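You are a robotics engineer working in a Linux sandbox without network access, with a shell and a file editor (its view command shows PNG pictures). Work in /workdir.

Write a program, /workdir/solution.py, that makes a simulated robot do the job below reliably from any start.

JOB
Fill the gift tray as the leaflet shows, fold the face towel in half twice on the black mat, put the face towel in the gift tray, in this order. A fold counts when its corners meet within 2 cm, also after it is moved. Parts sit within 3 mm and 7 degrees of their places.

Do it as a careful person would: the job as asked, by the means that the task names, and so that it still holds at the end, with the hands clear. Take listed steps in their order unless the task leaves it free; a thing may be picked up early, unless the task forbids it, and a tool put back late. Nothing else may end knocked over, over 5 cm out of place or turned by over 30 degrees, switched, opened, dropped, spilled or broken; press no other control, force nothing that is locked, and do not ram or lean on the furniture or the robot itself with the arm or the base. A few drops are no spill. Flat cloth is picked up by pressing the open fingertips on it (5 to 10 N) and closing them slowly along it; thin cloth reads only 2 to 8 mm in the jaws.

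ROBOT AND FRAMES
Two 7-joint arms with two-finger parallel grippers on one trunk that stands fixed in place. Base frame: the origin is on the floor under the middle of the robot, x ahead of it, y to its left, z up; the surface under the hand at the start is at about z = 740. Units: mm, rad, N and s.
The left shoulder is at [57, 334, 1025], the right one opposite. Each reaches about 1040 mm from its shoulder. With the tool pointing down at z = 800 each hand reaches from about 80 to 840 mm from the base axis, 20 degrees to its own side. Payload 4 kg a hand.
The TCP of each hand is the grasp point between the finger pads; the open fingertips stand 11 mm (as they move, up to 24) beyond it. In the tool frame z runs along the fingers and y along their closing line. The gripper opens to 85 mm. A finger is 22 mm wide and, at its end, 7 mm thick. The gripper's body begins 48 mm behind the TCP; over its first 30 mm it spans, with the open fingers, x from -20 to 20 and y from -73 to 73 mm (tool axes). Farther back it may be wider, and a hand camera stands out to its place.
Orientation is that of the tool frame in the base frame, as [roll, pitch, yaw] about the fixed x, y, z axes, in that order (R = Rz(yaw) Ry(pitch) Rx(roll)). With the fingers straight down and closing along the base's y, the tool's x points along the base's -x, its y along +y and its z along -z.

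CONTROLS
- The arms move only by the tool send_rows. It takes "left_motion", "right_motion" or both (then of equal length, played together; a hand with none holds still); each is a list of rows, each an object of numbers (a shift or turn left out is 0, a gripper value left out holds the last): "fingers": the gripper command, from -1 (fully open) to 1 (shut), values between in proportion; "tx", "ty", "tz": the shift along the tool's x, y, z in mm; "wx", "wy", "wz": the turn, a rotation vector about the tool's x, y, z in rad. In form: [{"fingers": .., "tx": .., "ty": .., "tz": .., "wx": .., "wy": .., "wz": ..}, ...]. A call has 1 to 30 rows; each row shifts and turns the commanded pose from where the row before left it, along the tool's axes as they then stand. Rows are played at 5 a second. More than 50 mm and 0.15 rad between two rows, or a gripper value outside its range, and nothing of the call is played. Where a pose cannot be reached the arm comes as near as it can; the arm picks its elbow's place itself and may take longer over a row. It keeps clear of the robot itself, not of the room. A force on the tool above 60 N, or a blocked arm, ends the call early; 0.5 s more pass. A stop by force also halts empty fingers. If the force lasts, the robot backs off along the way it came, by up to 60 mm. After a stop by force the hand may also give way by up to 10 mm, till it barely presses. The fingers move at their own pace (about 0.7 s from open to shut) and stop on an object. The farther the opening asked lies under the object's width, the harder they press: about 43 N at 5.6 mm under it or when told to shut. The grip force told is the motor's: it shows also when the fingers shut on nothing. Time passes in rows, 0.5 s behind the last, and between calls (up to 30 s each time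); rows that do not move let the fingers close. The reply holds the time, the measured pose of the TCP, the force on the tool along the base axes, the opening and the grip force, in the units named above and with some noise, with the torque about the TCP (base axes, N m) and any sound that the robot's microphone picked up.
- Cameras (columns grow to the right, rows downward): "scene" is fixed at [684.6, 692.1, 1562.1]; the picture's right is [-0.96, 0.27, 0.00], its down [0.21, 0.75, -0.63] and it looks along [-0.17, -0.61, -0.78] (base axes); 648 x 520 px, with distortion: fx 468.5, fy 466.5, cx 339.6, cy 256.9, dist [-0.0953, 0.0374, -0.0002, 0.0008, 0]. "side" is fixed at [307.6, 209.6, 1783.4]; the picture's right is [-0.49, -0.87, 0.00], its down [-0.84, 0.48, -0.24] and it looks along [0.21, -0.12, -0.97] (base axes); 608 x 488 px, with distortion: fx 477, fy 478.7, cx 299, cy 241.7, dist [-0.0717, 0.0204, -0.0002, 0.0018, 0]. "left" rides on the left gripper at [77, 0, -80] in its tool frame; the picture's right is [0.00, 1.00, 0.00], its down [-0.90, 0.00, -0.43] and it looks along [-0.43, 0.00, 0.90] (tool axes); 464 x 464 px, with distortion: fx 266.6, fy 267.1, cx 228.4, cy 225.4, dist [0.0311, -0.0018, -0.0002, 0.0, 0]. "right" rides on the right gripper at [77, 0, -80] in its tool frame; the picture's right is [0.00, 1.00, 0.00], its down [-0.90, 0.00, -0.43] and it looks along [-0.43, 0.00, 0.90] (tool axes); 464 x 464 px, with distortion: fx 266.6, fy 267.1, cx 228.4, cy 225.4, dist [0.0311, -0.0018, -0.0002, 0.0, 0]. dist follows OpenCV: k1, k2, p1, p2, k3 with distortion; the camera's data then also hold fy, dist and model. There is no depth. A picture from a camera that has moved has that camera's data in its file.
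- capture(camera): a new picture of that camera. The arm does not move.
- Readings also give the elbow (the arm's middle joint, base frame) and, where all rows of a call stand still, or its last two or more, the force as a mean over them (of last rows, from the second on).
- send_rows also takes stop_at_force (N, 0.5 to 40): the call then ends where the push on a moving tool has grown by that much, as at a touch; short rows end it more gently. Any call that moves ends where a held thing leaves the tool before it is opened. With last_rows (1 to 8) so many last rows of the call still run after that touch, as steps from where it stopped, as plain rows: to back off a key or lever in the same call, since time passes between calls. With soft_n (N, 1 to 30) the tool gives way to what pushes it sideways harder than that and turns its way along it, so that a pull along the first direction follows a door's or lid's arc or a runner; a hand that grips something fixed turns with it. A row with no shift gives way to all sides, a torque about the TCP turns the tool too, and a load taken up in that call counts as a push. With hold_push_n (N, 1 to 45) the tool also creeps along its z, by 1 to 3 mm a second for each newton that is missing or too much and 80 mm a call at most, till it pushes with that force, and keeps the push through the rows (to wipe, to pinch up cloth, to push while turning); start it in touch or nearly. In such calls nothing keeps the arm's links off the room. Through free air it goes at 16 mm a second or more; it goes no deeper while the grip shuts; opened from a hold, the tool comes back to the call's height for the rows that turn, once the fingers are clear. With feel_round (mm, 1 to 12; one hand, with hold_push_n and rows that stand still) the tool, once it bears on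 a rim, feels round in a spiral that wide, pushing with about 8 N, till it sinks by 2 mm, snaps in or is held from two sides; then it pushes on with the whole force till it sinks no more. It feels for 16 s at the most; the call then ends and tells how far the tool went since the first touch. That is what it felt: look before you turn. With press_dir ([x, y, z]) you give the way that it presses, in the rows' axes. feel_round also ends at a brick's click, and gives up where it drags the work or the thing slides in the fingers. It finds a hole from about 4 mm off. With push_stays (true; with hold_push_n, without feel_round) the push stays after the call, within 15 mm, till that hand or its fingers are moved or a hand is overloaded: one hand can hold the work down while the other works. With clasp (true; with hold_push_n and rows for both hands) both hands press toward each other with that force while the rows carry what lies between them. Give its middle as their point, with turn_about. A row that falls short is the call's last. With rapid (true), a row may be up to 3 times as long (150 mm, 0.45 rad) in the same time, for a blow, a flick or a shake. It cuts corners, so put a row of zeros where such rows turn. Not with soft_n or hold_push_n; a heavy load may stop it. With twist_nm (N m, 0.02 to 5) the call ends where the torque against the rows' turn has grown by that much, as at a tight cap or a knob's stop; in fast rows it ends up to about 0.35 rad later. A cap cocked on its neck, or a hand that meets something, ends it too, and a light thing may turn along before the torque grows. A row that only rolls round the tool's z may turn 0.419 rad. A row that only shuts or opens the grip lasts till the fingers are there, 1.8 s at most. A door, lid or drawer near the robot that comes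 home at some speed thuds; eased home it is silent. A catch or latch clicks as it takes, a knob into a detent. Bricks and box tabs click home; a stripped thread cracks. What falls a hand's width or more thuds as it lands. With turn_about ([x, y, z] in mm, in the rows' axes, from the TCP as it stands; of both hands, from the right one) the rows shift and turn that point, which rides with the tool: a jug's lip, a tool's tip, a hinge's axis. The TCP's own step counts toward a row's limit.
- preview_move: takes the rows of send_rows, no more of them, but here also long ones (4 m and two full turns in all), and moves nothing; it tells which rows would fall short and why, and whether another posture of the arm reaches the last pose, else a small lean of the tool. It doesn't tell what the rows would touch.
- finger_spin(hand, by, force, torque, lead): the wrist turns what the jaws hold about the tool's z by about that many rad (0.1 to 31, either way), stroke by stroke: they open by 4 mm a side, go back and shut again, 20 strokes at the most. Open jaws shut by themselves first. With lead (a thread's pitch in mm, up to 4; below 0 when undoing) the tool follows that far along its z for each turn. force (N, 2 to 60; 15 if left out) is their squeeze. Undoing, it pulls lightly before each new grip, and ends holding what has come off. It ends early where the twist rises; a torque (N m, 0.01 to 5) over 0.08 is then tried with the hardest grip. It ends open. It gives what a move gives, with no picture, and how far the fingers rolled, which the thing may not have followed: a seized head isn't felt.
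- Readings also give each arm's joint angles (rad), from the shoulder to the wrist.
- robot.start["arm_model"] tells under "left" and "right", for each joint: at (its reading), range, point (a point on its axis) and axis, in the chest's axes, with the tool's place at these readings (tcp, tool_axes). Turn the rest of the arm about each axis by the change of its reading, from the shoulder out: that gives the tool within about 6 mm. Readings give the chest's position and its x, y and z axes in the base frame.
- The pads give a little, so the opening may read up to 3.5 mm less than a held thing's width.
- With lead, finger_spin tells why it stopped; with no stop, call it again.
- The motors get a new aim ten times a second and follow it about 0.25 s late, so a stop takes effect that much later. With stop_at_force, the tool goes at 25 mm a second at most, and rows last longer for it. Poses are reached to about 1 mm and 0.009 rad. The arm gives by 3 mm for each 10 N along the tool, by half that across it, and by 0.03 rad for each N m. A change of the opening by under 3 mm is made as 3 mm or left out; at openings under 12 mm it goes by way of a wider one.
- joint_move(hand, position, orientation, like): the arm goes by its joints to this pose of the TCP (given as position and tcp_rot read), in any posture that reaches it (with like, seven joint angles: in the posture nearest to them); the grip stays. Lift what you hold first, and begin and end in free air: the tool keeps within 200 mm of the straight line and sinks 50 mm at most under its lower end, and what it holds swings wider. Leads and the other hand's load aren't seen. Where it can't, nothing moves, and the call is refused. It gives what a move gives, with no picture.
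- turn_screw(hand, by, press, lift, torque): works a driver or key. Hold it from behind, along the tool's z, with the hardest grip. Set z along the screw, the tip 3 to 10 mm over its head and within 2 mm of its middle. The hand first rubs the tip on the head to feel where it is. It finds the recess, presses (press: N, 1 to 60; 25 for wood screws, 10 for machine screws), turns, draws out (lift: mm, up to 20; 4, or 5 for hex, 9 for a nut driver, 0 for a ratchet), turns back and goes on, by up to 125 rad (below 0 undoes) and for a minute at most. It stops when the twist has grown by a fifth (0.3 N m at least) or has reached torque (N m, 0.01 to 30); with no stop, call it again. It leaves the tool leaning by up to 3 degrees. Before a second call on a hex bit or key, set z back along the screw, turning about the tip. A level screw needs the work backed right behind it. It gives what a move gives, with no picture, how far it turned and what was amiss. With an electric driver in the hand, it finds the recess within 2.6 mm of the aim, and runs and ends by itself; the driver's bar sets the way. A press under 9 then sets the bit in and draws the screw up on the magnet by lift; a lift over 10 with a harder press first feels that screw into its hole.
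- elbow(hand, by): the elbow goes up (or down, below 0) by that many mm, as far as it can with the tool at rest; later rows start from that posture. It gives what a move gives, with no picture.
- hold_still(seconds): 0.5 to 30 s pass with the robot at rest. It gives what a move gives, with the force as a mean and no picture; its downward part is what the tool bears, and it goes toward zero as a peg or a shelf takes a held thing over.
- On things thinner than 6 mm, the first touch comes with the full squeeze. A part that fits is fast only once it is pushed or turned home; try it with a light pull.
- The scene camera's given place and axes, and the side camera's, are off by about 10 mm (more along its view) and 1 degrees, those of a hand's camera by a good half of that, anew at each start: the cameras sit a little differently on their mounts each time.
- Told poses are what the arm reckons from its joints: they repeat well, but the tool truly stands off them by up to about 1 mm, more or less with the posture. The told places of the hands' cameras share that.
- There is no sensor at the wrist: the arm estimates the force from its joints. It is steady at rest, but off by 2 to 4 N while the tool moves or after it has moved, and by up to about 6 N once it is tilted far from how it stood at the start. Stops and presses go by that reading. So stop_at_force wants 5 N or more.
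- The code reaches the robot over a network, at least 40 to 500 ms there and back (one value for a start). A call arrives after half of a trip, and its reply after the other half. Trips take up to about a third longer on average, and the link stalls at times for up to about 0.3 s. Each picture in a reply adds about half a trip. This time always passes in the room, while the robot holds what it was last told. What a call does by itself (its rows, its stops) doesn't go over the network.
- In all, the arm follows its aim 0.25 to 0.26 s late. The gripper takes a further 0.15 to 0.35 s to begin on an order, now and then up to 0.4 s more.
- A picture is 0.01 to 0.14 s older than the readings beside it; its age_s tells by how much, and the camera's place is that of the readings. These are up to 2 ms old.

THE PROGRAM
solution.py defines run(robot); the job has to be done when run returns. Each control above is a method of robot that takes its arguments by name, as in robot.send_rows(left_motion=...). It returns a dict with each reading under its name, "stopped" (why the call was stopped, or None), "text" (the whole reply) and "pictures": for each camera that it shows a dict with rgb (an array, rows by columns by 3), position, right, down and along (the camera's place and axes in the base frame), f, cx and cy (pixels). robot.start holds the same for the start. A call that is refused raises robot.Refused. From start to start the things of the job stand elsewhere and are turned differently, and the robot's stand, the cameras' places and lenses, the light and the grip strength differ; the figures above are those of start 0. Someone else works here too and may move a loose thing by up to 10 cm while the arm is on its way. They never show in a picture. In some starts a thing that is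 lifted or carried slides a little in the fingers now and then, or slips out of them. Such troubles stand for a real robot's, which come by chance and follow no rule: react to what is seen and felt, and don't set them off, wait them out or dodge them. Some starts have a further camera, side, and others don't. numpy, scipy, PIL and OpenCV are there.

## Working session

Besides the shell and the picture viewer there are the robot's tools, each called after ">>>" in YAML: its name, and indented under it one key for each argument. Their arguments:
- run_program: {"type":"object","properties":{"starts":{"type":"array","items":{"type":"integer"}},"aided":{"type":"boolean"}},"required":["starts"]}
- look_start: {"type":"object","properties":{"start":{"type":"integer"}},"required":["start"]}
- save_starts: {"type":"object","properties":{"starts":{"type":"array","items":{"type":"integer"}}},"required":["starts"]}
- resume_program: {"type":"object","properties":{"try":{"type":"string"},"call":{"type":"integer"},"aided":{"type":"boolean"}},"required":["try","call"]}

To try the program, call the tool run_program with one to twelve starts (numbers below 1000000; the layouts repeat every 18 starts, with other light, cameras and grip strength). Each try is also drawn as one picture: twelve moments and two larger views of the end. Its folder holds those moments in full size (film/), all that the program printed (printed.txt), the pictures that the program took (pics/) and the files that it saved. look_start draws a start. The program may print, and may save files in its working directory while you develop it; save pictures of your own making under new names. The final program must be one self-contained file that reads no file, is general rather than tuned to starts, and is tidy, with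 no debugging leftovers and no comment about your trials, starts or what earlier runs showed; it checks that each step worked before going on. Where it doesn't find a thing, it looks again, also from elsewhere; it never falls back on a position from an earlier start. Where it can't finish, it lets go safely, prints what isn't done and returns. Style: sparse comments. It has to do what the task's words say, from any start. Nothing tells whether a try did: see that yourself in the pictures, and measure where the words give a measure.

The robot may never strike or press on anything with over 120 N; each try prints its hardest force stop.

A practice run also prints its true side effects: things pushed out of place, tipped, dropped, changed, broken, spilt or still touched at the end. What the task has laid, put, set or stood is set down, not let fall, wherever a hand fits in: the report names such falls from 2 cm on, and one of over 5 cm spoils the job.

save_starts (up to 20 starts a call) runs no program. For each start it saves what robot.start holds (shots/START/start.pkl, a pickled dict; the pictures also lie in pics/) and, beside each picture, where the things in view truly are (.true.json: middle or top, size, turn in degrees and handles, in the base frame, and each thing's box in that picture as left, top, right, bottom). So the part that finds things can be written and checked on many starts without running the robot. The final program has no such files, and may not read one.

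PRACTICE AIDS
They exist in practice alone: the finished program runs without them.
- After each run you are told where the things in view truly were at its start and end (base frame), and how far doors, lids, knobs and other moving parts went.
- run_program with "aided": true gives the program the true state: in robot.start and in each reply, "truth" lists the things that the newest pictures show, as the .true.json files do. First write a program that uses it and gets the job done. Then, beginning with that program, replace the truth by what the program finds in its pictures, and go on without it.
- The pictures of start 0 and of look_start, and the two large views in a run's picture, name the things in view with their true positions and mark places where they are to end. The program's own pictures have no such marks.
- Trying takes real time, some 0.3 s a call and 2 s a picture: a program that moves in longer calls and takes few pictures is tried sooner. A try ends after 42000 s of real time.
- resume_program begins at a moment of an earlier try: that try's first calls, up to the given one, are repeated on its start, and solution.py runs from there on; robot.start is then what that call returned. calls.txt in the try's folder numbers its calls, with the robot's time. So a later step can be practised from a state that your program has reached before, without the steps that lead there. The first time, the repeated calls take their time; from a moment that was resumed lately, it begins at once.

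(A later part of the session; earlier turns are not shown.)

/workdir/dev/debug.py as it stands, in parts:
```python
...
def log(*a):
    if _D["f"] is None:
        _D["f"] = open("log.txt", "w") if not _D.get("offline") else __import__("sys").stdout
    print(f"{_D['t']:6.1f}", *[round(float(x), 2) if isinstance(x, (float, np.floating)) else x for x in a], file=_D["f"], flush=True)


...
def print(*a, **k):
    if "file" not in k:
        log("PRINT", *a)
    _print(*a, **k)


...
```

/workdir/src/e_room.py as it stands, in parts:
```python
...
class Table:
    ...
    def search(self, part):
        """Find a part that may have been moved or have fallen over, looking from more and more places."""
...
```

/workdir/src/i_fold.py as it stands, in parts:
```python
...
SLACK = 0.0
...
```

>>> run_program:
  starts: [112,113,114,115,116,117,118,119,120,121,122,123]
  aided: true

```text
start 112: the program ran to its end; ended at 1637 s after 735 calls; force stops 0; side effects: none; picture: runs/041_start112/film.png
truly, at the start (base frame, mm): gift tray middle [593.0, -261.0, 755.0], turned 86.0 degrees; face cream jar middle [730.0, 394.0, 762.0], turned -72.0 degrees; serum bottle middle [526.0, 377.0, 784.0], turned -140.0 degrees; wrapped soap middle [460.0, 387.0, 765.0], turned -97.0 degrees; lip balm middle [574.0, 370.0, 773.0], turned 128.0 degrees; roll-on perfume middle [619.0, 382.0, 780.0], turned -17.0 degrees; face towel middle [605.0, 156.0, 762.0], its own corners [[529.0, 155.0, 745.0], [593.0, 57.0, 747.0], [725.0, 237.0, 745.0], [512.0, 150.0, 764.0]], 30% lying open; black mat top [575.0, 130.0, 742.0], turned 90.0 degrees; gift tray top [625.0, -263.0, 745.0], turned -94.0 degrees; saddle hook middle [506.0, 535.0, 771.0], turned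 -90.0 degrees; rack post middle [655.0, 555.0, 818.0], turned 90.0 degrees; saddle hook middle [506.0, 580.0, 771.0], turned -90.0 degrees; hook holder middle [528.0, 580.0, 760.0], turned -90.0 degrees; saddle hook middle [506.0, 625.0, 771.0], turned -90.0 degrees; rack post middle [655.0, 625.0, 818.0], turned 90.0 degrees; lipstick cap middle [440.0, -405.0, 760.0], turned 90.0 degrees
truly, at the end (base frame, mm): gift tray middle [595.0, -261.0, 755.0], turned 86.0 degrees; face cream jar middle [473.0, -319.0, 774.0], turned -136.0 degrees; serum bottle middle [483.0, -177.0, 796.0], turned 160.0 degrees; wrapped soap middle [478.0, -243.0, 777.0], turned -94.0 degrees; lip balm middle [476.0, -274.0, 785.0], turned 64.0 degrees; roll-on perfume middle [481.0, -212.0, 792.0], turned -82.0 degrees; face towel middle [510.0, 130.0, 749.0], its own corners [[444.0, -46.0, 748.0], [440.0, -34.0, 758.0], [444.0, 289.0, 754.0], [451.0, 313.0, 750.0]], 51% lying open; black mat top [575.0, 130.0, 742.0], turned 90.0 degrees; gift tray top [628.0, -263.0, 745.0], turned -94.0 degrees; yellow nail polish middle [506.0, -405.0, 774.0], turned -90.0 degrees; blue nail polish middle [572.0, -405.0, 774.0], turned -90.0 degrees; beige foundation bottle middle [638.0, -405.0, 776.0], turned -90.0 degrees; lipstick cap middle [440.0, -405.0, 760.0], turned 90.0 degrees; teal nail polish middle [572.0, -470.0, 774.0], turned -90.0 degrees; lipstick cap middle [506.0, -470.0, 760.0], turned 90.0 degrees; cream foundation bottle middle [704.0, -405.0, 776.0], turned -90.0 degrees
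face towel: it slipped out of the fingers
face towel: it slipped out of the fingers
face towel: its corners do not meet
face towel: it slipped out of the fingers
face towel: it slipped out of the fingers
face towel: its corners do not meet
Done.

start 113: the program ran to its end; ended at 1664 s after 763 calls; force stops 0; side effects: none; picture: runs/041_start113/film.png
truly, at the start (base frame, mm): gift tray middle [580.0, -205.0, 756.0], turned 109.0 degrees; face cream jar middle [484.0, 408.0, 762.0], turned 98.0 degrees; serum bottle middle [702.0, 335.0, 784.0], turned -96.0 degrees; wrapped soap middle [603.0, 354.0, 765.0], turned -63.0 degrees; lip balm middle [546.0, 332.0, 773.0], turned 15.0 degrees; roll-on perfume middle [678.0, 385.0, 780.0], turned 13.0 degrees; face towel middle [546.0, 151.0, 760.0], its own corners [[470.0, 143.0, 745.0], [538.0, 50.0, 746.0], [664.0, 241.0, 745.0], [439.0, 164.0, 769.0]], 31% lying open; black mat top [575.0, 80.0, 742.0], turned 90.0 degrees; gift tray top [610.0, -194.0, 746.0], turned -71.0 degrees; saddle hook middle [506.0, 485.0, 771.0], turned -90.0 degrees; saddle hook middle [506.0, 530.0, 771.0], turned -90.0 degrees; rack post middle [655.0, 505.0, 818.0], turned 90.0 degrees; hook holder middle [527.0, 530.0, 760.0], turned -90.0 degrees; saddle hook middle [506.0, 575.0, 771.0], turned -90.0 degrees; rack post middle [655.0, 575.0, 818.0], turned 90.0 degrees; lipstick cap middle [440.0, -455.0, 760.0], turned 90.0 degrees
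truly, at the end (base frame, mm): gift tray middle [584.0, -204.0, 756.0], turned 110.0 degrees; face cream jar middle [495.0, -307.0, 774.0], turned 57.0 degrees; serum bottle middle [448.0, -173.0, 798.0], turned -138.0 degrees; wrapped soap middle [470.0, -236.0, 778.0], turned -70.0 degrees; lip balm middle [480.0, -265.0, 786.0], turned -25.0 degrees; roll-on perfume middle [459.0, -206.0, 793.0], turned -27.0 degrees; face towel middle [515.0, 130.0, 749.0], its own corners [[448.0, 286.0, 757.0], [460.0, 314.0, 747.0], [445.0, -41.0, 748.0], [448.0, -35.0, 763.0]], 51% lying open; black mat top [575.0, 80.0, 742.0], turned 90.0 degrees; gift tray top [615.0, -193.0, 746.0], turned -70.0 degrees; yellow nail polish middle [506.0, -455.0, 774.0], turned -90.0 degrees; blue nail polish middle [572.0, -455.0, 774.0], turned -90.0 degrees; lipstick cap middle [440.0, -455.0, 760.0], turned 90.0 degrees; beige foundation bottle middle [638.0, -455.0, 776.0], turned -90.0 degrees; cream foundation bottle middle [704.0, -455.0, 776.0], turned -90.0 degrees; lipstick cap middle [506.0, -520.0, 760.0], turned 90.0 degrees; teal nail polish middle [572.0, -520.0, 774.0], turned -90.0 degrees
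face towel: its corners do not meet
face towel: its corners do not meet
face towel: its corners do not meet
Done.

start 114: the program ran to its end; ended at 2001 s after 898 calls; force stops 0; side effects: none; picture: runs/041_start114/film.png
truly, at the start (base frame, mm): gift tray middle [542.0, -226.0, 756.0], turned 79.0 degrees; face cream jar middle [562.0, 367.0, 762.0], turned -72.0 degrees; serum bottle middle [466.0, 363.0, 784.0], turned 45.0 degrees; wrapped soap middle [412.0, 354.0, 765.0], turned -11.0 degrees; lip balm middle [621.0, 310.0, 773.0], turned -20.0 degrees; roll-on perfume middle [675.0, 378.0, 780.0], turned -180.0 degrees; face towel middle [520.0, 81.0, 761.0], its own corners [[448.0, 63.0, 745.0], [521.0, -24.0, 748.0], [649.0, 166.0, 746.0], [408.0, 129.0, 762.0]], 35% lying open; black mat top [525.0, 80.0, 742.0], turned 90.0 degrees; gift tray top [574.0, -232.0, 746.0], turned -101.0 degrees; saddle hook middle [456.0, 485.0, 771.0], turned -90.0 degrees; rack post middle [605.0, 505.0, 818.0], turned 90.0 degrees; saddle hook middle [456.0, 530.0, 771.0], turned -90.0 degrees; hook holder middle [478.0, 530.0, 760.0], turned -90.0 degrees; saddle hook middle [456.0, 575.0, 771.0], turned -90.0 degrees; rack post middle [605.0, 575.0, 818.0], turned 90.0 degrees; yellow nail polish middle [456.0, -455.0, 774.0], turned -90.0 degrees
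truly, at the end (base frame, mm): gift tray middle [542.0, -226.0, 756.0], turned 79.0 degrees; face cream jar middle [414.0, -270.0, 774.0], turned -143.0 degrees; serum bottle middle [441.0, -131.0, 798.0], turned -27.0 degrees; wrapped soap middle [428.0, -196.0, 778.0], turned -101.0 degrees; lip balm middle [422.0, -226.0, 786.0], turned -89.0 degrees; roll-on perfume middle [434.0, -166.0, 794.0], turned 105.0 degrees; face towel middle [469.0, 51.0, 755.0], its own corners [[405.0, -33.0, 747.0], [412.0, -31.0, 753.0], [403.0, -26.0, 757.0], [401.0, -31.0, 762.0]], 26% lying open; black mat top [525.0, 80.0, 742.0], turned 90.0 degrees; gift tray top [574.0, -232.0, 746.0], turned -101.0 degrees; yellow nail polish middle [456.0, -455.0, 774.0], turned -90.0 degrees; blue nail polish middle [522.0, -455.0, 774.0], turned -90.0 degrees; lipstick cap middle [390.0, -455.0, 760.0], turned 90.0 degrees; beige foundation bottle middle [588.0, -455.0, 776.0], turned -90.0 degrees; cream foundation bottle middle [654.0, -455.0, 776.0], turned -90.0 degrees; lipstick cap middle [456.0, -520.0, 760.0], turned 90.0 degrees; teal nail polish middle [522.0, -520.0, 774.0], turned -90.0 degrees
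lip balm: it slipped out of the fingers
wrapped soap: it slipped out of the fingers
wrapped soap: it does not sit in its pocket
roll-on perfume: it slipped out of the fingers
face towel: the towel's corner is not where it was
face towel: its corners do not meet
Done.

start 115: the program ran to its end; ended at 1740 s after 808 calls; force stops 0; side effects: none; picture: runs/041_start115/film.png
truly, at the start (base frame, mm): gift tray middle [547.0, -275.0, 757.0], turned 43.0 degrees; face cream jar middle [342.0, 90.0, 763.0], turned 162.0 degrees; serum bottle middle [602.0, 237.0, 784.0], turned -104.0 degrees; wrapped soap middle [454.0, 261.0, 765.0], turned 54.0 degrees; lip balm middle [346.0, 259.0, 773.0], turned 58.0 degrees; roll-on perfume middle [540.0, 213.0, 780.0], turned 48.0 degrees; face towel middle [586.0, 8.0, 762.0], its own corners [[522.0, -30.0, 745.0], [625.0, -82.0, 748.0], [653.0, 141.0, 747.0], [523.0, -19.0, 795.0]], 30% lying open; black mat top [525.0, -20.0, 742.0], turned 90.0 degrees; gift tray top [569.0, -299.0, 746.0], turned -137.0 degrees; saddle hook middle [456.0, 385.0, 771.0], turned -90.0 degrees; rack post middle [605.0, 405.0, 818.0], turned 90.0 degrees; saddle hook middle [456.0, 430.0, 771.0], turned -90.0 degrees; hook holder middle [477.0, 430.0, 760.0], turned -90.0 degrees; saddle hook middle [456.0, 475.0, 771.0], turned -90.0 degrees; rack post middle [605.0, 475.0, 818.0], turned 90.0 degrees; yellow nail polish middle [456.0, -555.0, 774.0], turned -90.0 degrees
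truly, at the end (base frame, mm): gift tray middle [547.0, -276.0, 757.0], turned 43.0 degrees; face cream jar middle [418.0, -234.0, 776.0], turned -4.0 degrees; serum bottle middle [523.0, -138.0, 798.0], turned 145.0 degrees; wrapped soap middle [473.0, -183.0, 779.0], turned 44.0 degrees; lip balm middle [450.0, -204.0, 787.0], turned -49.0 degrees; roll-on perfume middle [497.0, -161.0, 794.0], turned -59.0 degrees; face towel middle [460.0, 104.0, 749.0], its own corners [[387.0, -58.0, 759.0], [390.0, -70.0, 746.0], [406.0, 286.0, 743.0], [391.0, 260.0, 756.0]], 52% lying open; black mat top [525.0, -20.0, 742.0], turned 90.0 degrees; gift tray top [569.0, -300.0, 747.0], turned -137.0 degrees; saddle hook middle [456.0, 385.0, 771.0], turned -90.0 degrees; blue nail polish middle [522.0, -555.0, 774.0], turned -90.0 degrees; saddle hook middle [456.0, 430.0, 771.0], turned -90.0 degrees; yellow nail polish middle [456.0, -555.0, 774.0], turned -90.0 degrees; rack post middle [605.0, 405.0, 818.0], turned 90.0 degrees; beige foundation bottle middle [588.0, -555.0, 776.0], turned -90.0 degrees; hook holder middle [477.0, 430.0, 760.0], turned -90.0 degrees
face cream jar: it slipped out of the fingers
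face towel: it slipped out of the fingers
face towel: its corners do not meet
Done.

start 116: the program ran to its end; ended at 1665 s after 747 calls; force stops 0; side effects: none; picture: runs/041_start116/film.png
truly, at the start (base frame, mm): gift tray middle [439.0, -332.0, 756.0], turned -107.0 degrees; face cream jar middle [380.0, 269.0, 762.0], turned 27.0 degrees; serum bottle middle [616.0, 120.0, 784.0], turned 11.0 degrees; wrapped soap middle [568.0, 266.0, 765.0], turned 100.0 degrees; lip balm middle [448.0, 246.0, 773.0], turned 132.0 degrees; roll-on perfume middle [303.0, 209.0, 780.0], turned 67.0 degrees; face towel middle [440.0, 45.0, 761.0], its own corners [[374.0, 8.0, 745.0], [475.0, -53.0, 748.0], [513.0, 172.0, 746.0], [347.0, 8.0, 768.0]], 31% lying open; black mat top [425.0, -20.0, 742.0], turned 90.0 degrees; gift tray top [408.0, -323.0, 746.0], turned 73.0 degrees; gift tray leaflet middle [754.0, -2.0, 873.0], turned -92.0 degrees; rack post middle [505.0, 405.0, 818.0], turned 90.0 degrees; cream foundation bottle middle [554.0, -555.0, 776.0], turned -90.0 degrees; beige foundation bottle middle [488.0, -555.0, 776.0], turned -90.0 degrees; saddle hook middle [356.0, 385.0, 771.0], turned -90.0 degrees; blue nail polish middle [422.0, -555.0, 774.0], turned -90.0 degrees; yellow nail polish middle [356.0, -555.0, 774.0], turned -90.0 degrees
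truly, at the end (base frame, mm): gift tray middle [436.0, -331.0, 756.0], turned -107.0 degrees; face cream jar middle [568.0, -303.0, 775.0], turned 130.0 degrees; serum bottle middle [528.0, -438.0, 796.0], turned 114.0 degrees; wrapped soap middle [546.0, -374.0, 778.0], turned -107.0 degrees; lip balm middle [555.0, -345.0, 787.0], turned -125.0 degrees; roll-on perfume middle [538.0, -405.0, 793.0], turned 140.0 degrees; face towel middle [366.0, -1.0, 750.0], its own corners [[316.0, 183.0, 747.0], [293.0, 155.0, 759.0], [298.0, -166.0, 763.0], [298.0, -171.0, 752.0]], 51% lying open; black mat top [425.0, -20.0, 742.0], turned 90.0 degrees; gift tray top [405.0, -322.0, 746.0], turned 73.0 degrees; cream foundation bottle middle [554.0, -555.0, 776.0], turned -90.0 degrees; beige foundation bottle middle [488.0, -555.0, 776.0], turned -90.0 degrees; brown foundation bottle middle [554.0, -620.0, 776.0], turned -90.0 degrees; blue nail polish middle [422.0, -555.0, 774.0], turned -90.0 degrees; green nail polish middle [488.0, -620.0, 774.0], turned -90.0 degrees; teal nail polish middle [422.0, -620.0, 774.0], turned -90.0 degrees; yellow nail polish middle [356.0, -555.0, 774.0], turned -90.0 degrees
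wrapped soap: it does not sit in its pocket
face towel: it slipped out of the fingers
face towel: it slipped out of the fingers
face towel: its corners do not meet
face towel: it slipped out of the fingers
face towel: its corners do not meet
face towel: its corners do not meet
Done.

start 117: the program ran to its end; ended at 1590 s after 764 calls; force stops 0; side effects: none; picture: runs/041_start117/film.png
truly, at the start (base frame, mm): gift tray middle [443.0, -302.0, 755.0], turned 87.0 degrees; face cream jar middle [435.0, 269.0, 762.0], turned 122.0 degrees; serum bottle middle [241.0, 321.0, 784.0], turned -170.0 degrees; wrapped soap middle [234.0, 43.0, 765.0], turned -174.0 degrees; lip balm middle [339.0, 305.0, 773.0], turned -172.0 degrees; roll-on perfume middle [586.0, 323.0, 780.0], turned -89.0 degrees; face towel middle [431.0, 105.0, 762.0], its own corners [[367.0, 90.0, 745.0], [440.0, 3.0, 748.0], [531.0, 211.0, 746.0], [350.0, 79.0, 782.0]], 30% lying open; black mat top [425.0, 30.0, 742.0], turned 90.0 degrees; gift tray top [476.0, -303.0, 745.0], turned -93.0 degrees; rack post middle [505.0, 455.0, 818.0], turned 90.0 degrees; saddle hook middle [356.0, 435.0, 771.0], turned -90.0 degrees; beige foundation bottle middle [488.0, -505.0, 776.0], turned -90.0 degrees; rack post middle [505.0, 525.0, 818.0], turned 90.0 degrees; saddle hook middle [356.0, 480.0, 771.0], turned -90.0 degrees; cream foundation bottle middle [554.0, -505.0, 776.0], turned -90.0 degrees; blue nail polish middle [422.0, -505.0, 774.0], turned -90.0 degrees
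truly, at the end (base frame, mm): gift tray middle [443.0, -302.0, 755.0], turned 87.0 degrees; face cream jar middle [322.0, -361.0, 774.0], turned 44.0 degrees; serum bottle middle [330.0, -220.0, 796.0], turned 111.0 degrees; wrapped soap middle [325.0, -286.0, 777.0], turned 87.0 degrees; lip balm middle [324.0, -317.0, 785.0], turned 111.0 degrees; roll-on perfume middle [328.0, -255.0, 792.0], turned -167.0 degrees; face towel middle [358.0, -43.0, 755.0], its own corners [[295.0, -119.0, 751.0], [295.0, -126.0, 745.0], [291.0, -122.0, 763.0], [287.0, -119.0, 755.0]], 27% lying open; black mat top [425.0, 30.0, 742.0], turned 90.0 degrees; gift tray top [476.0, -303.0, 745.0], turned -93.0 degrees; yellow nail polish middle [356.0, -505.0, 774.0], turned -90.0 degrees; blue nail polish middle [422.0, -505.0, 774.0], turned -90.0 degrees; lipstick cap middle [290.0, -505.0, 760.0], turned 90.0 degrees; beige foundation bottle middle [488.0, -505.0, 776.0], turned -90.0 degrees; saddle hook middle [356.0, 435.0, 771.0], turned -90.0 degrees; saddle hook middle [356.0, 480.0, 771.0], turned -90.0 degrees; rack post middle [505.0, 455.0, 818.0], turned 90.0 degrees
face towel: its corners do not meet
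face towel: its corners do not meet
face towel: its corners do not meet
face towel: its corners do not meet
Done.

start 118: the program ran to its end; ended at 1557 s after 703 calls; force stops 0; side effects: none; picture: runs/041_start118/film.png
truly, at the start (base frame, mm): gift tray middle [527.0, -235.0, 756.0], turned -165.0 degrees; face cream jar middle [409.0, 390.0, 762.0], turned -123.0 degrees; serum bottle middle [615.0, 351.0, 784.0], turned 48.0 degrees; wrapped soap middle [355.0, 311.0, 765.0], turned 82.0 degrees; lip balm middle [496.0, 352.0, 773.0], turned 157.0 degrees; roll-on perfume middle [707.0, 287.0, 780.0], turned -125.0 degrees; face towel middle [519.0, 146.0, 762.0], its own corners [[440.0, 136.0, 745.0], [519.0, 42.0, 749.0], [629.0, 239.0, 746.0], [433.0, 265.0, 745.0]], 35% lying open; black mat top [525.0, 80.0, 742.0], turned 90.0 degrees; gift tray top [519.0, -204.0, 747.0], turned 15.0 degrees; blue nail polish middle [522.0, -455.0, 774.0], turned -90.0 degrees; yellow nail polish middle [456.0, -455.0, 774.0], turned -90.0 degrees; beige foundation bottle middle [588.0, -455.0, 776.0], turned -90.0 degrees; lipstick cap middle [390.0, -455.0, 760.0], turned 90.0 degrees; cream foundation bottle middle [654.0, -455.0, 776.0], turned -90.0 degrees; teal nail polish middle [522.0, -520.0, 774.0], turned -90.0 degrees; lipstick cap middle [456.0, -520.0, 760.0], turned 90.0 degrees
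truly, at the end (base frame, mm): gift tray middle [526.0, -232.0, 756.0], turned -165.0 degrees; face cream jar middle [622.0, -329.0, 774.0], turned 102.0 degrees; serum bottle middle [485.0, -366.0, 796.0], turned -87.0 degrees; wrapped soap middle [549.0, -349.0, 777.0], turned 15.0 degrees; lip balm middle [579.0, -341.0, 786.0], turned 21.0 degrees; roll-on perfume middle [518.0, -357.0, 792.0], turned 99.0 degrees; face towel middle [453.0, 138.0, 749.0], its own corners [[398.0, 323.0, 746.0], [367.0, 291.0, 756.0], [400.0, -36.0, 765.0], [399.0, -32.0, 745.0]], 51% lying open; black mat top [525.0, 80.0, 742.0], turned 90.0 degrees; gift tray top [518.0, -201.0, 747.0], turned 15.0 degrees; beige foundation bottle middle [588.0, -455.0, 776.0], turned -90.0 degrees; blue nail polish middle [522.0, -455.0, 774.0], turned -90.0 degrees; cream foundation bottle middle [654.0, -455.0, 776.0], turned -90.0 degrees; green nail polish middle [588.0, -520.0, 774.0], turned -90.0 degrees; yellow nail polish middle [456.0, -455.0, 774.0], turned -90.0 degrees; teal nail polish middle [522.0, -520.0, 774.0], turned -90.0 degrees; brown foundation bottle middle [654.0, -520.0, 776.0], turned -90.0 degrees
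face towel: its corners do not meet
face towel: its corners do not meet
Done.

start 119: the program ran to its end; ended at 1779 s after 731 calls; force stops 0; side effects: none; picture: runs/041_start119/film.png
truly, at the start (base frame, mm): gift tray middle [585.0, -238.0, 757.0], turned -12.0 degrees; face cream jar middle [740.0, 304.0, 762.0], turned 93.0 degrees; serum bottle middle [622.0, 272.0, 784.0], turned -59.0 degrees; wrapped soap middle [477.0, 293.0, 765.0], turned -137.0 degrees; lip balm middle [390.0, 252.0, 773.0], turned -176.0 degrees; roll-on perfume middle [674.0, 287.0, 780.0], turned 87.0 degrees; face towel middle [578.0, 121.0, 761.0], its own corners [[500.0, 136.0, 745.0], [549.0, 25.0, 748.0], [707.0, 187.0, 746.0], [473.0, 151.0, 771.0]], 30% lying open; black mat top [575.0, 30.0, 742.0], turned 90.0 degrees; gift tray top [578.0, -269.0, 746.0], turned 168.0 degrees; saddle hook middle [506.0, 435.0, 771.0], turned -90.0 degrees; yellow nail polish middle [506.0, -505.0, 774.0], turned -90.0 degrees; lipstick cap middle [440.0, -505.0, 760.0], turned 90.0 degrees; saddle hook middle [506.0, 480.0, 771.0], turned -90.0 degrees; blue nail polish middle [572.0, -505.0, 774.0], turned -90.0 degrees; rack post middle [655.0, 455.0, 818.0], turned 90.0 degrees; hook holder middle [527.0, 480.0, 760.0], turned -90.0 degrees
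truly, at the end (base frame, mm): gift tray middle [584.0, -241.0, 757.0], turned -13.0 degrees; face cream jar middle [545.0, -111.0, 776.0], turned -69.0 degrees; serum bottle middle [684.0, -142.0, 798.0], turned 136.0 degrees; wrapped soap middle [619.0, -128.0, 779.0], turned 167.0 degrees; lip balm middle [588.0, -120.0, 787.0], turned 22.0 degrees; roll-on perfume middle [650.0, -134.0, 794.0], turned -69.0 degrees; face towel middle [580.0, -284.0, 762.0], its own corners [[502.0, -345.0, 781.0], [500.0, -344.0, 766.0], [514.0, -345.0, 758.0], [509.0, -334.0, 753.0]], 25% lying open; black mat top [575.0, 30.0, 742.0], turned 90.0 degrees; gift tray top [577.0, -273.0, 747.0], turned 167.0 degrees; saddle hook middle [506.0, 480.0, 771.0], turned -90.0 degrees; saddle hook middle [506.0, 525.0, 771.0], turned -90.0 degrees; saddle hook middle [506.0, 435.0, 771.0], turned -90.0 degrees; hook holder middle [527.0, 480.0, 760.0], turned -90.0 degrees; gift tray leaflet middle [904.0, -91.0, 873.0], turned -86.0 degrees; rack post middle [655.0, 525.0, 818.0], turned 90.0 degrees; rack post middle [655.0, 455.0, 818.0], turned 90.0 degrees
face towel: its corners do not meet
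face towel: its corners do not meet
Done.

start 120: the program ran to its end; ended at 1684 s after 749 calls; force stops 0; side effects: none; picture: runs/041_start120/film.png
truly, at the start (base frame, mm): gift tray middle [400.0, -268.0, 757.0], turned -171.0 degrees; face cream jar middle [485.0, 308.0, 762.0], turned -137.0 degrees; serum bottle middle [298.0, 220.0, 784.0], turned 176.0 degrees; wrapped soap middle [428.0, 223.0, 765.0], turned 134.0 degrees; lip balm middle [673.0, 164.0, 773.0], turned 19.0 degrees; roll-on perfume middle [355.0, 245.0, 780.0], turned -149.0 degrees; face towel middle [414.0, 48.0, 762.0], its own corners [[325.0, 41.0, 745.0], [392.0, -51.0, 747.0], [558.0, 99.0, 751.0], [331.0, 55.0, 781.0]], 32% lying open; black mat top [425.0, -20.0, 742.0], turned 90.0 degrees; gift tray top [395.0, -236.0, 747.0], turned 9.0 degrees; cream foundation bottle middle [554.0, -555.0, 776.0], turned -90.0 degrees; beige foundation bottle middle [488.0, -555.0, 776.0], turned -90.0 degrees; blue nail polish middle [422.0, -555.0, 774.0], turned -90.0 degrees; rack post middle [505.0, 405.0, 818.0], turned 90.0 degrees; yellow nail polish middle [356.0, -555.0, 774.0], turned -90.0 degrees; brown foundation bottle middle [554.0, -620.0, 776.0], turned -90.0 degrees; gift tray leaflet middle [776.0, -87.0, 873.0], turned -100.0 degrees
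truly, at the end (base frame, mm): gift tray middle [399.0, -266.0, 757.0], turned -171.0 degrees; face cream jar middle [484.0, -372.0, 775.0], turned 97.0 degrees; serum bottle middle [345.0, -395.0, 796.0], turned 6.0 degrees; wrapped soap middle [410.0, -384.0, 777.0], turned 8.0 degrees; lip balm middle [441.0, -379.0, 786.0], turned -108.0 degrees; roll-on perfume middle [379.0, -390.0, 792.0], turned 56.0 degrees; face towel middle [360.0, 97.0, 749.0], its own corners [[282.0, 254.0, 761.0], [302.0, 280.0, 745.0], [301.0, -77.0, 750.0], [309.0, -75.0, 764.0]], 51% lying open; black mat top [425.0, -20.0, 742.0], turned 90.0 degrees; gift tray top [394.0, -234.0, 747.0], turned 9.0 degrees; blue nail polish middle [422.0, -555.0, 774.0], turned -90.0 degrees; beige foundation bottle middle [488.0, -555.0, 776.0], turned -90.0 degrees; yellow nail polish middle [356.0, -555.0, 774.0], turned -90.0 degrees; cream foundation bottle middle [554.0, -555.0, 776.0], turned -90.0 degrees; lipstick cap middle [290.0, -555.0, 760.0], turned 90.0 degrees; brown foundation bottle middle [554.0, -620.0, 776.0], turned -90.0 degrees; red lipstick middle [422.0, -685.0, 772.0], turned -90.0 degrees
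face towel: it slipped out of the fingers
face towel: it slipped out of the fingers
face towel: the fingers did not get hold of the towel
face towel: its corners do not meet
Done.

start 121: the program ran to its end; ended at 1747 s after 728 calls; force stops 0; side effects: none; picture: runs/041_start121/film.png
truly, at the start (base frame, mm): gift tray middle [568.0, -149.0, 756.0], turned -139.0 degrees; face cream jar middle [534.0, 404.0, 762.0], turned -168.0 degrees; serum bottle middle [838.0, 413.0, 784.0], turned -102.0 degrees; wrapped soap middle [685.0, 434.0, 765.0], turned -159.0 degrees; lip balm middle [734.0, 391.0, 773.0], turned 120.0 degrees; roll-on perfume middle [671.0, 366.0, 780.0], turned 76.0 degrees; face towel middle [570.0, 196.0, 762.0], its own corners [[504.0, 183.0, 745.0], [570.0, 93.0, 749.0], [685.0, 296.0, 746.0], [464.0, 242.0, 755.0]], 33% lying open; black mat top [575.0, 130.0, 742.0], turned 90.0 degrees; gift tray top [546.0, -124.0, 747.0], turned 41.0 degrees; notched bar middle [430.0, 825.0, 749.0], turned -90.0 degrees; saddle hook middle [506.0, 625.0, 771.0], turned -90.0 degrees; hook rack sign middle [495.0, 825.0, 766.0], turned -90.0 degrees; saddle hook middle [506.0, 580.0, 771.0], turned -90.0 degrees; hook holder middle [527.0, 580.0, 760.0], turned -90.0 degrees; saddle hook middle [506.0, 535.0, 771.0], turned -90.0 degrees; yellow nail polish middle [506.0, -405.0, 774.0], turned -90.0 degrees
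truly, at the end (base frame, mm): gift tray middle [565.0, -148.0, 756.0], turned -139.0 degrees; face cream jar middle [693.0, -194.0, 775.0], turned 83.0 degrees; serum bottle middle [587.0, -287.0, 796.0], turned 149.0 degrees; wrapped soap middle [636.0, -243.0, 778.0], turned 41.0 degrees; lip balm middle [660.0, -223.0, 786.0], turned 10.0 degrees; roll-on perfume middle [613.0, -264.0, 793.0], turned -34.0 degrees; face towel middle [545.0, -124.0, 761.0], its own corners [[521.0, -26.0, 757.0], [516.0, -25.0, 750.0], [532.0, -33.0, 775.0], [536.0, -28.0, 765.0]], 26% lying open; black mat top [575.0, 130.0, 742.0], turned 90.0 degrees; gift tray top [544.0, -123.0, 747.0], turned 41.0 degrees; cream foundation bottle middle [704.0, -405.0, 776.0], turned -90.0 degrees; beige foundation bottle middle [638.0, -405.0, 776.0], turned -90.0 degrees; blue nail polish middle [572.0, -405.0, 774.0], turned -90.0 degrees; brown foundation bottle middle [704.0, -470.0, 776.0], turned -90.0 degrees; green nail polish middle [638.0, -470.0, 774.0], turned -90.0 degrees; yellow nail polish middle [506.0, -405.0, 774.0], turned -90.0 degrees; teal nail polish middle [572.0, -470.0, 774.0], turned -90.0 degrees
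face towel: its corners do not meet
face towel: its corners do not meet
face towel: its corners do not meet
face towel: its corners do not meet
Done.

start 122: the program ran to its end; ended at 1691 s after 750 calls; force stops 0; side effects: none; picture: runs/041_start122/film.png
truly, at the start (base frame, mm): gift tray middle [454.0, -187.0, 757.0], turned 143.0 degrees; face cream jar middle [773.0, 272.0, 762.0], turned -2.0 degrees; serum bottle middle [651.0, 352.0, 784.0], turned 66.0 degrees; wrapped soap middle [514.0, 362.0, 765.0], turned -25.0 degrees; lip balm middle [437.0, 340.0, 773.0], turned 6.0 degrees; roll-on perfume middle [282.0, 352.0, 780.0], turned -56.0 degrees; face towel middle [431.0, 173.0, 763.0], its own corners [[375.0, 150.0, 745.0], [455.0, 73.0, 747.0], [508.0, 297.0, 746.0], [366.0, 129.0, 769.0]], 30% lying open; black mat top [425.0, 80.0, 742.0], turned 90.0 degrees; gift tray top [474.0, -161.0, 747.0], turned -37.0 degrees; gift tray leaflet middle [754.0, -19.0, 873.0], turned -86.0 degrees; rack post middle [505.0, 505.0, 818.0], turned 90.0 degrees; saddle hook middle [356.0, 485.0, 771.0], turned -90.0 degrees; saddle hook middle [356.0, 530.0, 771.0], turned -90.0 degrees; rack post middle [505.0, 575.0, 818.0], turned 90.0 degrees; hook holder middle [377.0, 530.0, 760.0], turned -90.0 degrees; beige foundation bottle middle [488.0, -455.0, 776.0], turned -90.0 degrees
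truly, at the end (base frame, mm): gift tray middle [454.0, -187.0, 757.0], turned 143.0 degrees; face cream jar middle [437.0, -322.0, 774.0], turned -94.0 degrees; serum bottle middle [324.0, -237.0, 797.0], turned 44.0 degrees; wrapped soap middle [377.0, -277.0, 778.0], turned -38.0 degrees; lip balm middle [402.0, -296.0, 786.0], turned -15.0 degrees; roll-on perfume middle [352.0, -257.0, 793.0], turned -80.0 degrees; face towel middle [364.0, 188.0, 749.0], its own corners [[299.0, 19.0, 761.0], [295.0, 16.0, 745.0], [308.0, 371.0, 743.0], [289.0, 339.0, 751.0]], 52% lying open; black mat top [425.0, 80.0, 742.0], turned 90.0 degrees; gift tray top [474.0, -161.0, 747.0], turned -37.0 degrees; yellow nail polish middle [356.0, -455.0, 774.0], turned -90.0 degrees; lipstick cap middle [290.0, -455.0, 760.0], turned 90.0 degrees; blue nail polish middle [422.0, -455.0, 774.0], turned -90.0 degrees; beige foundation bottle middle [488.0, -455.0, 776.0], turned -90.0 degrees; lipstick cap middle [356.0, -520.0, 760.0], turned 90.0 degrees; lipstick cap middle [290.0, -520.0, 760.0], turned 90.0 degrees; teal nail polish middle [422.0, -520.0, 774.0], turned -90.0 degrees
face towel: its corners do not meet
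face towel: its corners do not meet
face towel: its corners do not meet
Done.

start 123: the program ran to its end; ended at 1994 s after 964 calls; force stops 0; side effects: none; picture: runs/041_start123/film.png
truly, at the start (base frame, mm): gift tray middle [464.0, -341.0, 756.0], turned 143.0 degrees; face cream jar middle [728.0, 226.0, 762.0], turned 47.0 degrees; serum bottle middle [515.0, 223.0, 784.0], turned -65.0 degrees; wrapped soap middle [350.0, 236.0, 765.0], turned 15.0 degrees; lip balm middle [449.0, 215.0, 773.0], turned -22.0 degrees; roll-on perfume middle [665.0, 137.0, 780.0], turned -144.0 degrees; face towel middle [409.0, 46.0, 760.0], its own corners [[344.0, -9.0, 745.0], [453.0, -49.0, 748.0], [486.0, 183.0, 746.0], [285.0, 39.0, 758.0]], 35% lying open; black mat top [475.0, -20.0, 742.0], turned 90.0 degrees; gift tray top [484.0, -315.0, 746.0], turned -37.0 degrees; gift tray leaflet middle [810.0, -144.0, 873.0], turned -97.0 degrees; blue nail polish middle [472.0, -555.0, 774.0], turned -90.0 degrees; beige foundation bottle middle [538.0, -555.0, 776.0], turned -90.0 degrees; saddle hook middle [406.0, 385.0, 771.0], turned -90.0 degrees; yellow nail polish middle [406.0, -555.0, 774.0], turned -90.0 degrees; cream foundation bottle middle [604.0, -555.0, 776.0], turned -90.0 degrees; rack post middle [555.0, 405.0, 818.0], turned 90.0 degrees
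truly, at the end (base frame, mm): gift tray middle [465.0, -340.0, 756.0], turned 143.0 degrees; face cream jar middle [447.0, -474.0, 774.0], turned 19.0 degrees; serum bottle middle [334.0, -389.0, 796.0], turned -70.0 degrees; wrapped soap middle [388.0, -429.0, 777.0], turned -37.0 degrees; lip balm middle [412.0, -447.0, 786.0], turned -26.0 degrees; roll-on perfume middle [361.0, -410.0, 792.0], turned -153.0 degrees; face towel middle [463.0, 41.0, 745.0], its own corners [[591.0, 215.0, 749.0], [344.0, 221.0, 743.0], [337.0, -135.0, 747.0], [583.0, -134.0, 753.0]], 98% lying open; black mat top [475.0, -20.0, 742.0], turned 90.0 degrees; gift tray top [485.0, -313.0, 747.0], turned -37.0 degrees; lipstick cap middle [340.0, -555.0, 760.0], turned 90.0 degrees; yellow nail polish middle [406.0, -555.0, 774.0], turned -90.0 degrees; blue nail polish middle [472.0, -555.0, 774.0], turned -90.0 degrees; lipstick cap middle [340.0, -620.0, 760.0], turned 90.0 degrees; lipstick cap middle [406.0, -620.0, 760.0], turned 90.0 degrees; rack post middle [555.0, 405.0, 818.0], turned 90.0 degrees; teal nail polish middle [472.0, -620.0, 774.0], turned -90.0 degrees
face cream jar: the fingers did not close on it
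serum bottle: it slipped out of the fingers
face towel: its corners do not meet
face towel: it slipped out of the fingers
face towel: it slipped out of the fingers
face towel: it slipped out of the fingers
face towel: its corners do not meet
face towel: it slipped out of the fingers
Done.
```

```bash
cd /workdir; cat > dev/cyc.py <<'E'
import re,glob,sys,json,numpy as np
from collections import defaultdict
run=sys.argv[1]; M=defaultdict(list);T=defaultdict(list);S=defaultdict(list)
tri=lambda l:np.array([list(map(int,m.split())) for m in re.findall(r'\((-?\d+ -?\d+ -?\d+)\)',l)])
f2=lambda a:' '.join('%3d,%3d'%tuple(p[:2]) for p in a)
def dims(l):
    m=re.search(r'\] ([\d.nan]+) \[(.*?)\]',l); return '%.0f/%s'%(float(m[1]),'/'.join('%.0f'%float(x) for x in m[2].split()))
rows=[]
for f in sorted(glob.glob(f'/workdir/runs/{run}_*/log.txt')):
    s=f.split('start')[-1].split('/')[0]; row='';laid=False;v=''
    for l in open(f):
        if ' SLACK ' in l: v=l.split(None,2)[-1].strip()
        elif ' STRIP ' in l:
            if row: rows.append(row)
            a=tri(l); S[v].append(a); row=f"{v:>4} {s} {l.split()[0]:>6} {dims(l)} {f2(a)}"; laid=False
        elif '   laid' in l: laid=True
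        elif 'pinch right' in l: w=re.search(r' w (\S+)',l)[1]
        elif '   lifted' in l: row+=f" | w{w}>{l.split()[2]}"
        elif ' PACKET ' in l:
            a=tri(l); (T if laid else M)[v].append(a); row+=f" | {dims(l)} {f2(a)} ={l.split()[-1]}"
        elif 'out of bay' in l: row+=f" bay{float(l.split()[4]):.0f}"
        elif 'corners do not meet' in l or 'hangs over' in l: row+=' REJ'
        elif 'face towel: it slipped' in l and row and 'bay' not in row and 'REJ' not in row: row+=' SLIP'
        elif 'POCKETS' in l: row+=' P'+l.split()[-1]
    if row: rows.append(row)
print('\n'.join(sorted(rows)))
for n,d in (('strip',S),('mat',M),('tray',T)):
  for v,a in d.items():
    a=np.array(a); print(n,v,len(a),'median',np.median(a,0)[:,:2].tolist(),'sd',a.std(0)[:,:2].round(1).tolist())
E
python dev/cyc.py 041; grep -n "def layers" -A32 dev/debug.py
```

```text
 6.0 112  698.4 359/123/125  -2,  5  -2,-23 | 170/128/135   2,  5  -5, 10  -2,  7 =11 | w16.5>15.9 | 170/138/132   9, -1   6,  3  18, -4 =18 REJ
 6.0 112 1102.1 357/126/125   1,  5   6,-20 | 172/133/133   1,  4  -7,  8  -8,  6 =11 | w14.5>13.9 | 171/133/131  -8,  9 -15,  9  -9,  7 =17 bay-12 P5
 6.0 113  846.3 359/126/125   8,  2   7,-16 | 183/126/133   5,  2   9, -7   0,  5 =15 | w15.9>15.1 | 178/135/132   8,  5  14, -7  11,  7 =16 bay-8
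 6.0 114  689.0 361/125/125   5,  1   0,-16 | 181/130/132   0,  1   1, -4  -3,  3 =8 | w13.2>12.7 | 176/134/134   5,  0   6, -4  10, -5 =12 bay-6 P5
 6.0 115 1029.6 359/123/125   2,  4   8,-15 | 182/130/133   0,  2  11, -8  -3,  2 =17 SLIP
 6.0 115 1343.5 358/123/123   6, -2  -1,-16 | 179/131/131   0, -4   3, -7  -1,  2 =10 | w16.3>14.1 | 174/133/137   7, -8  13, -7   9, -2 =15 bay-9
 6.0 116  619.6 362/123/123   3, -5   3,-21 SLIP
 6.0 116  637.3 357/123/125   3, -5   0,-22 | 177/132/129   4, -6   1, -4  -1, -5 =7 | w18.3>16.7 | 178/132/134   9, -3   5, -3   5, -2 =9 bay-13 P5
 6.0 118 1019.0 356/124/125   1,  1  84,-22 | 172/134/130  -1,  0  82,  0 -12,  2 =94 | w12.0>11.5 | 168/134/130   2, -1  96,  1  -3,  3 =99 bay-4 P5
 6.0 119 1322.1 362/141/124  34, -9  -3,-27 REJ
 6.0 119 1625.8 355/126/126  11,  3  -7,-20 | 174/128/136  10,  3  -6,  4   1,  4 =16 | w13.6>13.1 | 169/130/141   7,-10  -7,-11  -5,-12 =14 REJ
 6.0 120  590.8 358/125/122  -1, -2   3,-12 | 181/131/131  -3, -2   6,-11   1, -2 =13 SLIP SLIP
 6.0 120  959.4 359/126/130  -1,  0 -17,-21 | 173/132/131  -1,  1   8, -6  16, -1 =17 | w15.2>14.1 | 171/135/132  -2, -1   6,  3  19,  2 =21 bay-12 P5
 6.0 122  560.6 353/126/124   5,  9  10,-13 | 181/130/138  -1,  9   3, -1 -10, 11 =18 REJ
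 6.0 122  795.1 353/126/124   9,  3   4,-18 | 172/131/136   5,  3   0,  7  -6,  6 =11 | w15.1>14.4 | 176/141/132  10, -3   7, -1  10, -2 =11 REJ
 6.0 122 1286.5 358/125/123   1,  2  -1,-19 | 180/130/133  -1,  0  -6, -1  -6, -1 =6 | w16.0>14.8 | 173/134/129   4, -3   1,  2   4,  2 =5 bay-3 P5
11.0 112 1626.0 356/125/130  -4, 12  -7,-24 REJ
11.0 113  520.0 354/124/128   4,  2  -5,-22 | 173/127/134   2,  3  -6,  6   0, -3 =11 | w12.8>12.5 | 172/136/131   8,  1   5,  8  12, -9 =18 bay-6 P5
11.0 113 1221.5 356/125/133   4,  4 -13,-31 REJ
11.0 113 1443.5 355/123/133   0,  6 -14,-28 REJ
11.0 113 1656.8 355/122/133   3,  6 -11,-28 REJ
11.0 114 1576.0 358/127/125  11, 10  -5,-23 | 170/128/140   3, 10  -6, 13  -1,  6 =14 REJ
11.0 114 1960.5 358/125/124  12,  4   1,-23
11.0 115  603.6 355/126/130   0,  5 -18,-31 | 170/130/134  -3,  6  -5, 12  13, -5 =25 | w14.4>13.7 | 170/132/137   0,  1   4,  1  18,-10 =22 bay-15 P5
11.0 115 1728.5 355/126/130  -3, 12 -15,-26 REJ
11.0 116 1249.1 360/124/132  -3,  3 -17,-31 REJ
11.0 116 1507.4 356/129/134  -8,  7 -30,-24 REJ
11.0 116 1655.1 358/122/132   0,  5 -23,-28 REJ
11.0 117  739.4 357/126/128   7, 10  -4,-20 | 171/125/139   1, 10  -3,  6   5,  2 =10 REJ
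11.0 117  956.1 358/125/133  -1,  6 -13,-30 REJ
11.0 117 1107.4 357/124/126   3,  7   5,-27 | 170/132/138   0,  7   4,  7  -1,  2 =9 REJ
11.0 117 1545.7 358/127/125   3,  8  -3,-22 | 174/129/139  -1,  7  -9,  6  -4,  4 =11 REJ
11.0 118 1398.4 358/125/133   7,  4 -16,-34 REJ
11.0 118 1546.5 360/124/138   1, -4 -34,-29 REJ
11.0 119  689.3 355/123/127  -2,  9  -9,-27 | 171/128/133  -4, 10 -12, 13   0,  4 =18 | w14.0>13.1 | 173/130/135  -3,  8  -8, 15   2,  3 =16 bay-16 P5
11.0 120 1671.9 360/122/130   8,  1 -22,-25 REJ
11.0 121  645.1 353/125/128   3, 10 -12,-28 | 173/129/135   0,  9  -4, 10   6, -3 =16 | w15.2>13.9 | 171/142/129  -2,  7  -2,  8  13, -7 =21 REJ
11.0 121 1031.0 352/126/128   8, 14 -13,-27 | 173/127/138   2, 13  -5,  9   7, -1 =16 REJ
11.0 121 1307.7 356/123/123   3,  2  80,-28 | 176/138/133   1,  2  74,  0 -21, 10 =96 REJ
11.0 121 1622.5 355/126/129   4,  5 -13,-25 | 175/127/136   0,  5  -8, 12   0, 15 =15 | w16.1>14.3 | 176/140/128  -3,  4 -12, 16  -6, 17 =20 REJ
11.0 122 1678.2 357/125/131   4,  3 -19,-32 REJ
11.0 123  597.9 354/127/133  -4, 14 -21,-26 REJ
11.0 123  781.9 356/122/126   3,  5  -6,-26 | 176/128/136  -1,  5  -2,  6   3, -8 =15 SLIP SLIP
11.0 123 1220.5 354/126/125  -6, 14   0,-19 | 178/133/133 -11, 13  -1,  2  -4,  2 =17 SLIP
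11.0 123 1498.1 354/128/128  -7, 15  -6,-22 | 174/136/134 -11, 14  -1,  2   3, -5 =24 | w18.1>14.0 | 179/139/135 -10,  4   1, -7   8, -9 =22 REJ
strip 6.0 16 median [[3.0, 1.5], [1.5, -19.5]] sd [[8.2, 4.4], [21.1, 3.8]]
strip 11.0 29 median [[3.0, 6.0], [-13.0, -27.0]] sd [[5.0, 4.5], [19.0, 3.6]]
mat 6.0 14 median [[0.0, 1.5], [2.0, -2.5], [-2.5, 2.5]] sd [[3.3, 3.6], [21.5, 6.3], [6.4, 4.0]]
mat 11.0 14 median [[0.0, 8.0], [-4.5, 6.5], [0.0, 2.0]] sd [[4.3, 3.6], [20.6, 4.1], [7.4, 6.0]]
tray 6.0 11 median [[7.0, -1.0], [6.0, -1.0], [9.0, -2.0]] sd [[5.2, 5.0], [27.7, 5.5], [8.6, 5.3]]
tray 11.0 6 median [[-2.5, 4.0], [-0.5, 8.0], [10.0, -8.0]] sd [[5.3, 2.7], [6.2, 7.9], [7.9, 9.8]]
115:def layers(folds=None, outline=None):
116-    """dev: corners relative to the bottom layer's, bottom to top, in the packet's axes (back, left)"""
117-    t = _D["truth"].get("face towel")
118-    if t is None:
119-        return ""
120-    c = np.array(t["own_corners"])
121-    if folds == 1 or "order" not in _D:
122-        order = _D.get("flat_order", [0, 1, 2, 3])
123-        _D["order"] = order
124-    c = c[_D["order"]]
125-    axes = np.eye(2)
126-    if outline is not None:
127-        ways, size = outline.axes()
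128-        left = ways[size.argmax()]
129-        left = left * np.sign((outline.centre - c[0, :2]) @ left)
130-        axes = np.array([-across(left), left])
131-    rel = lambda p, o: "(%d %d %d)" % tuple(np.round(np.r_[axes @ (p - o)[:2], (p - o)[2]]))
132-    if folds == 1:
133-        return f"R {rel(c[1], c[0])} L {rel(c[2], c[3])}"
134-    d = norm(c[:, None, :2] - c[None, :, :2])
135-    return f"{c[0].astype(int)} " + " ".join(rel(p, c[0]) for p in c[1:]) + f" MAX {d.max():.0f}"
136-
137-
138-def note_order():
139-    t = _D["truth"].get("face towel")
140-    if t is not None:
141-        c = np.array(t["own_corners"])[:, :2]
142-        _D["flat_order"] = list(np.argsort(angle_of(c - c.mean(0))))
```

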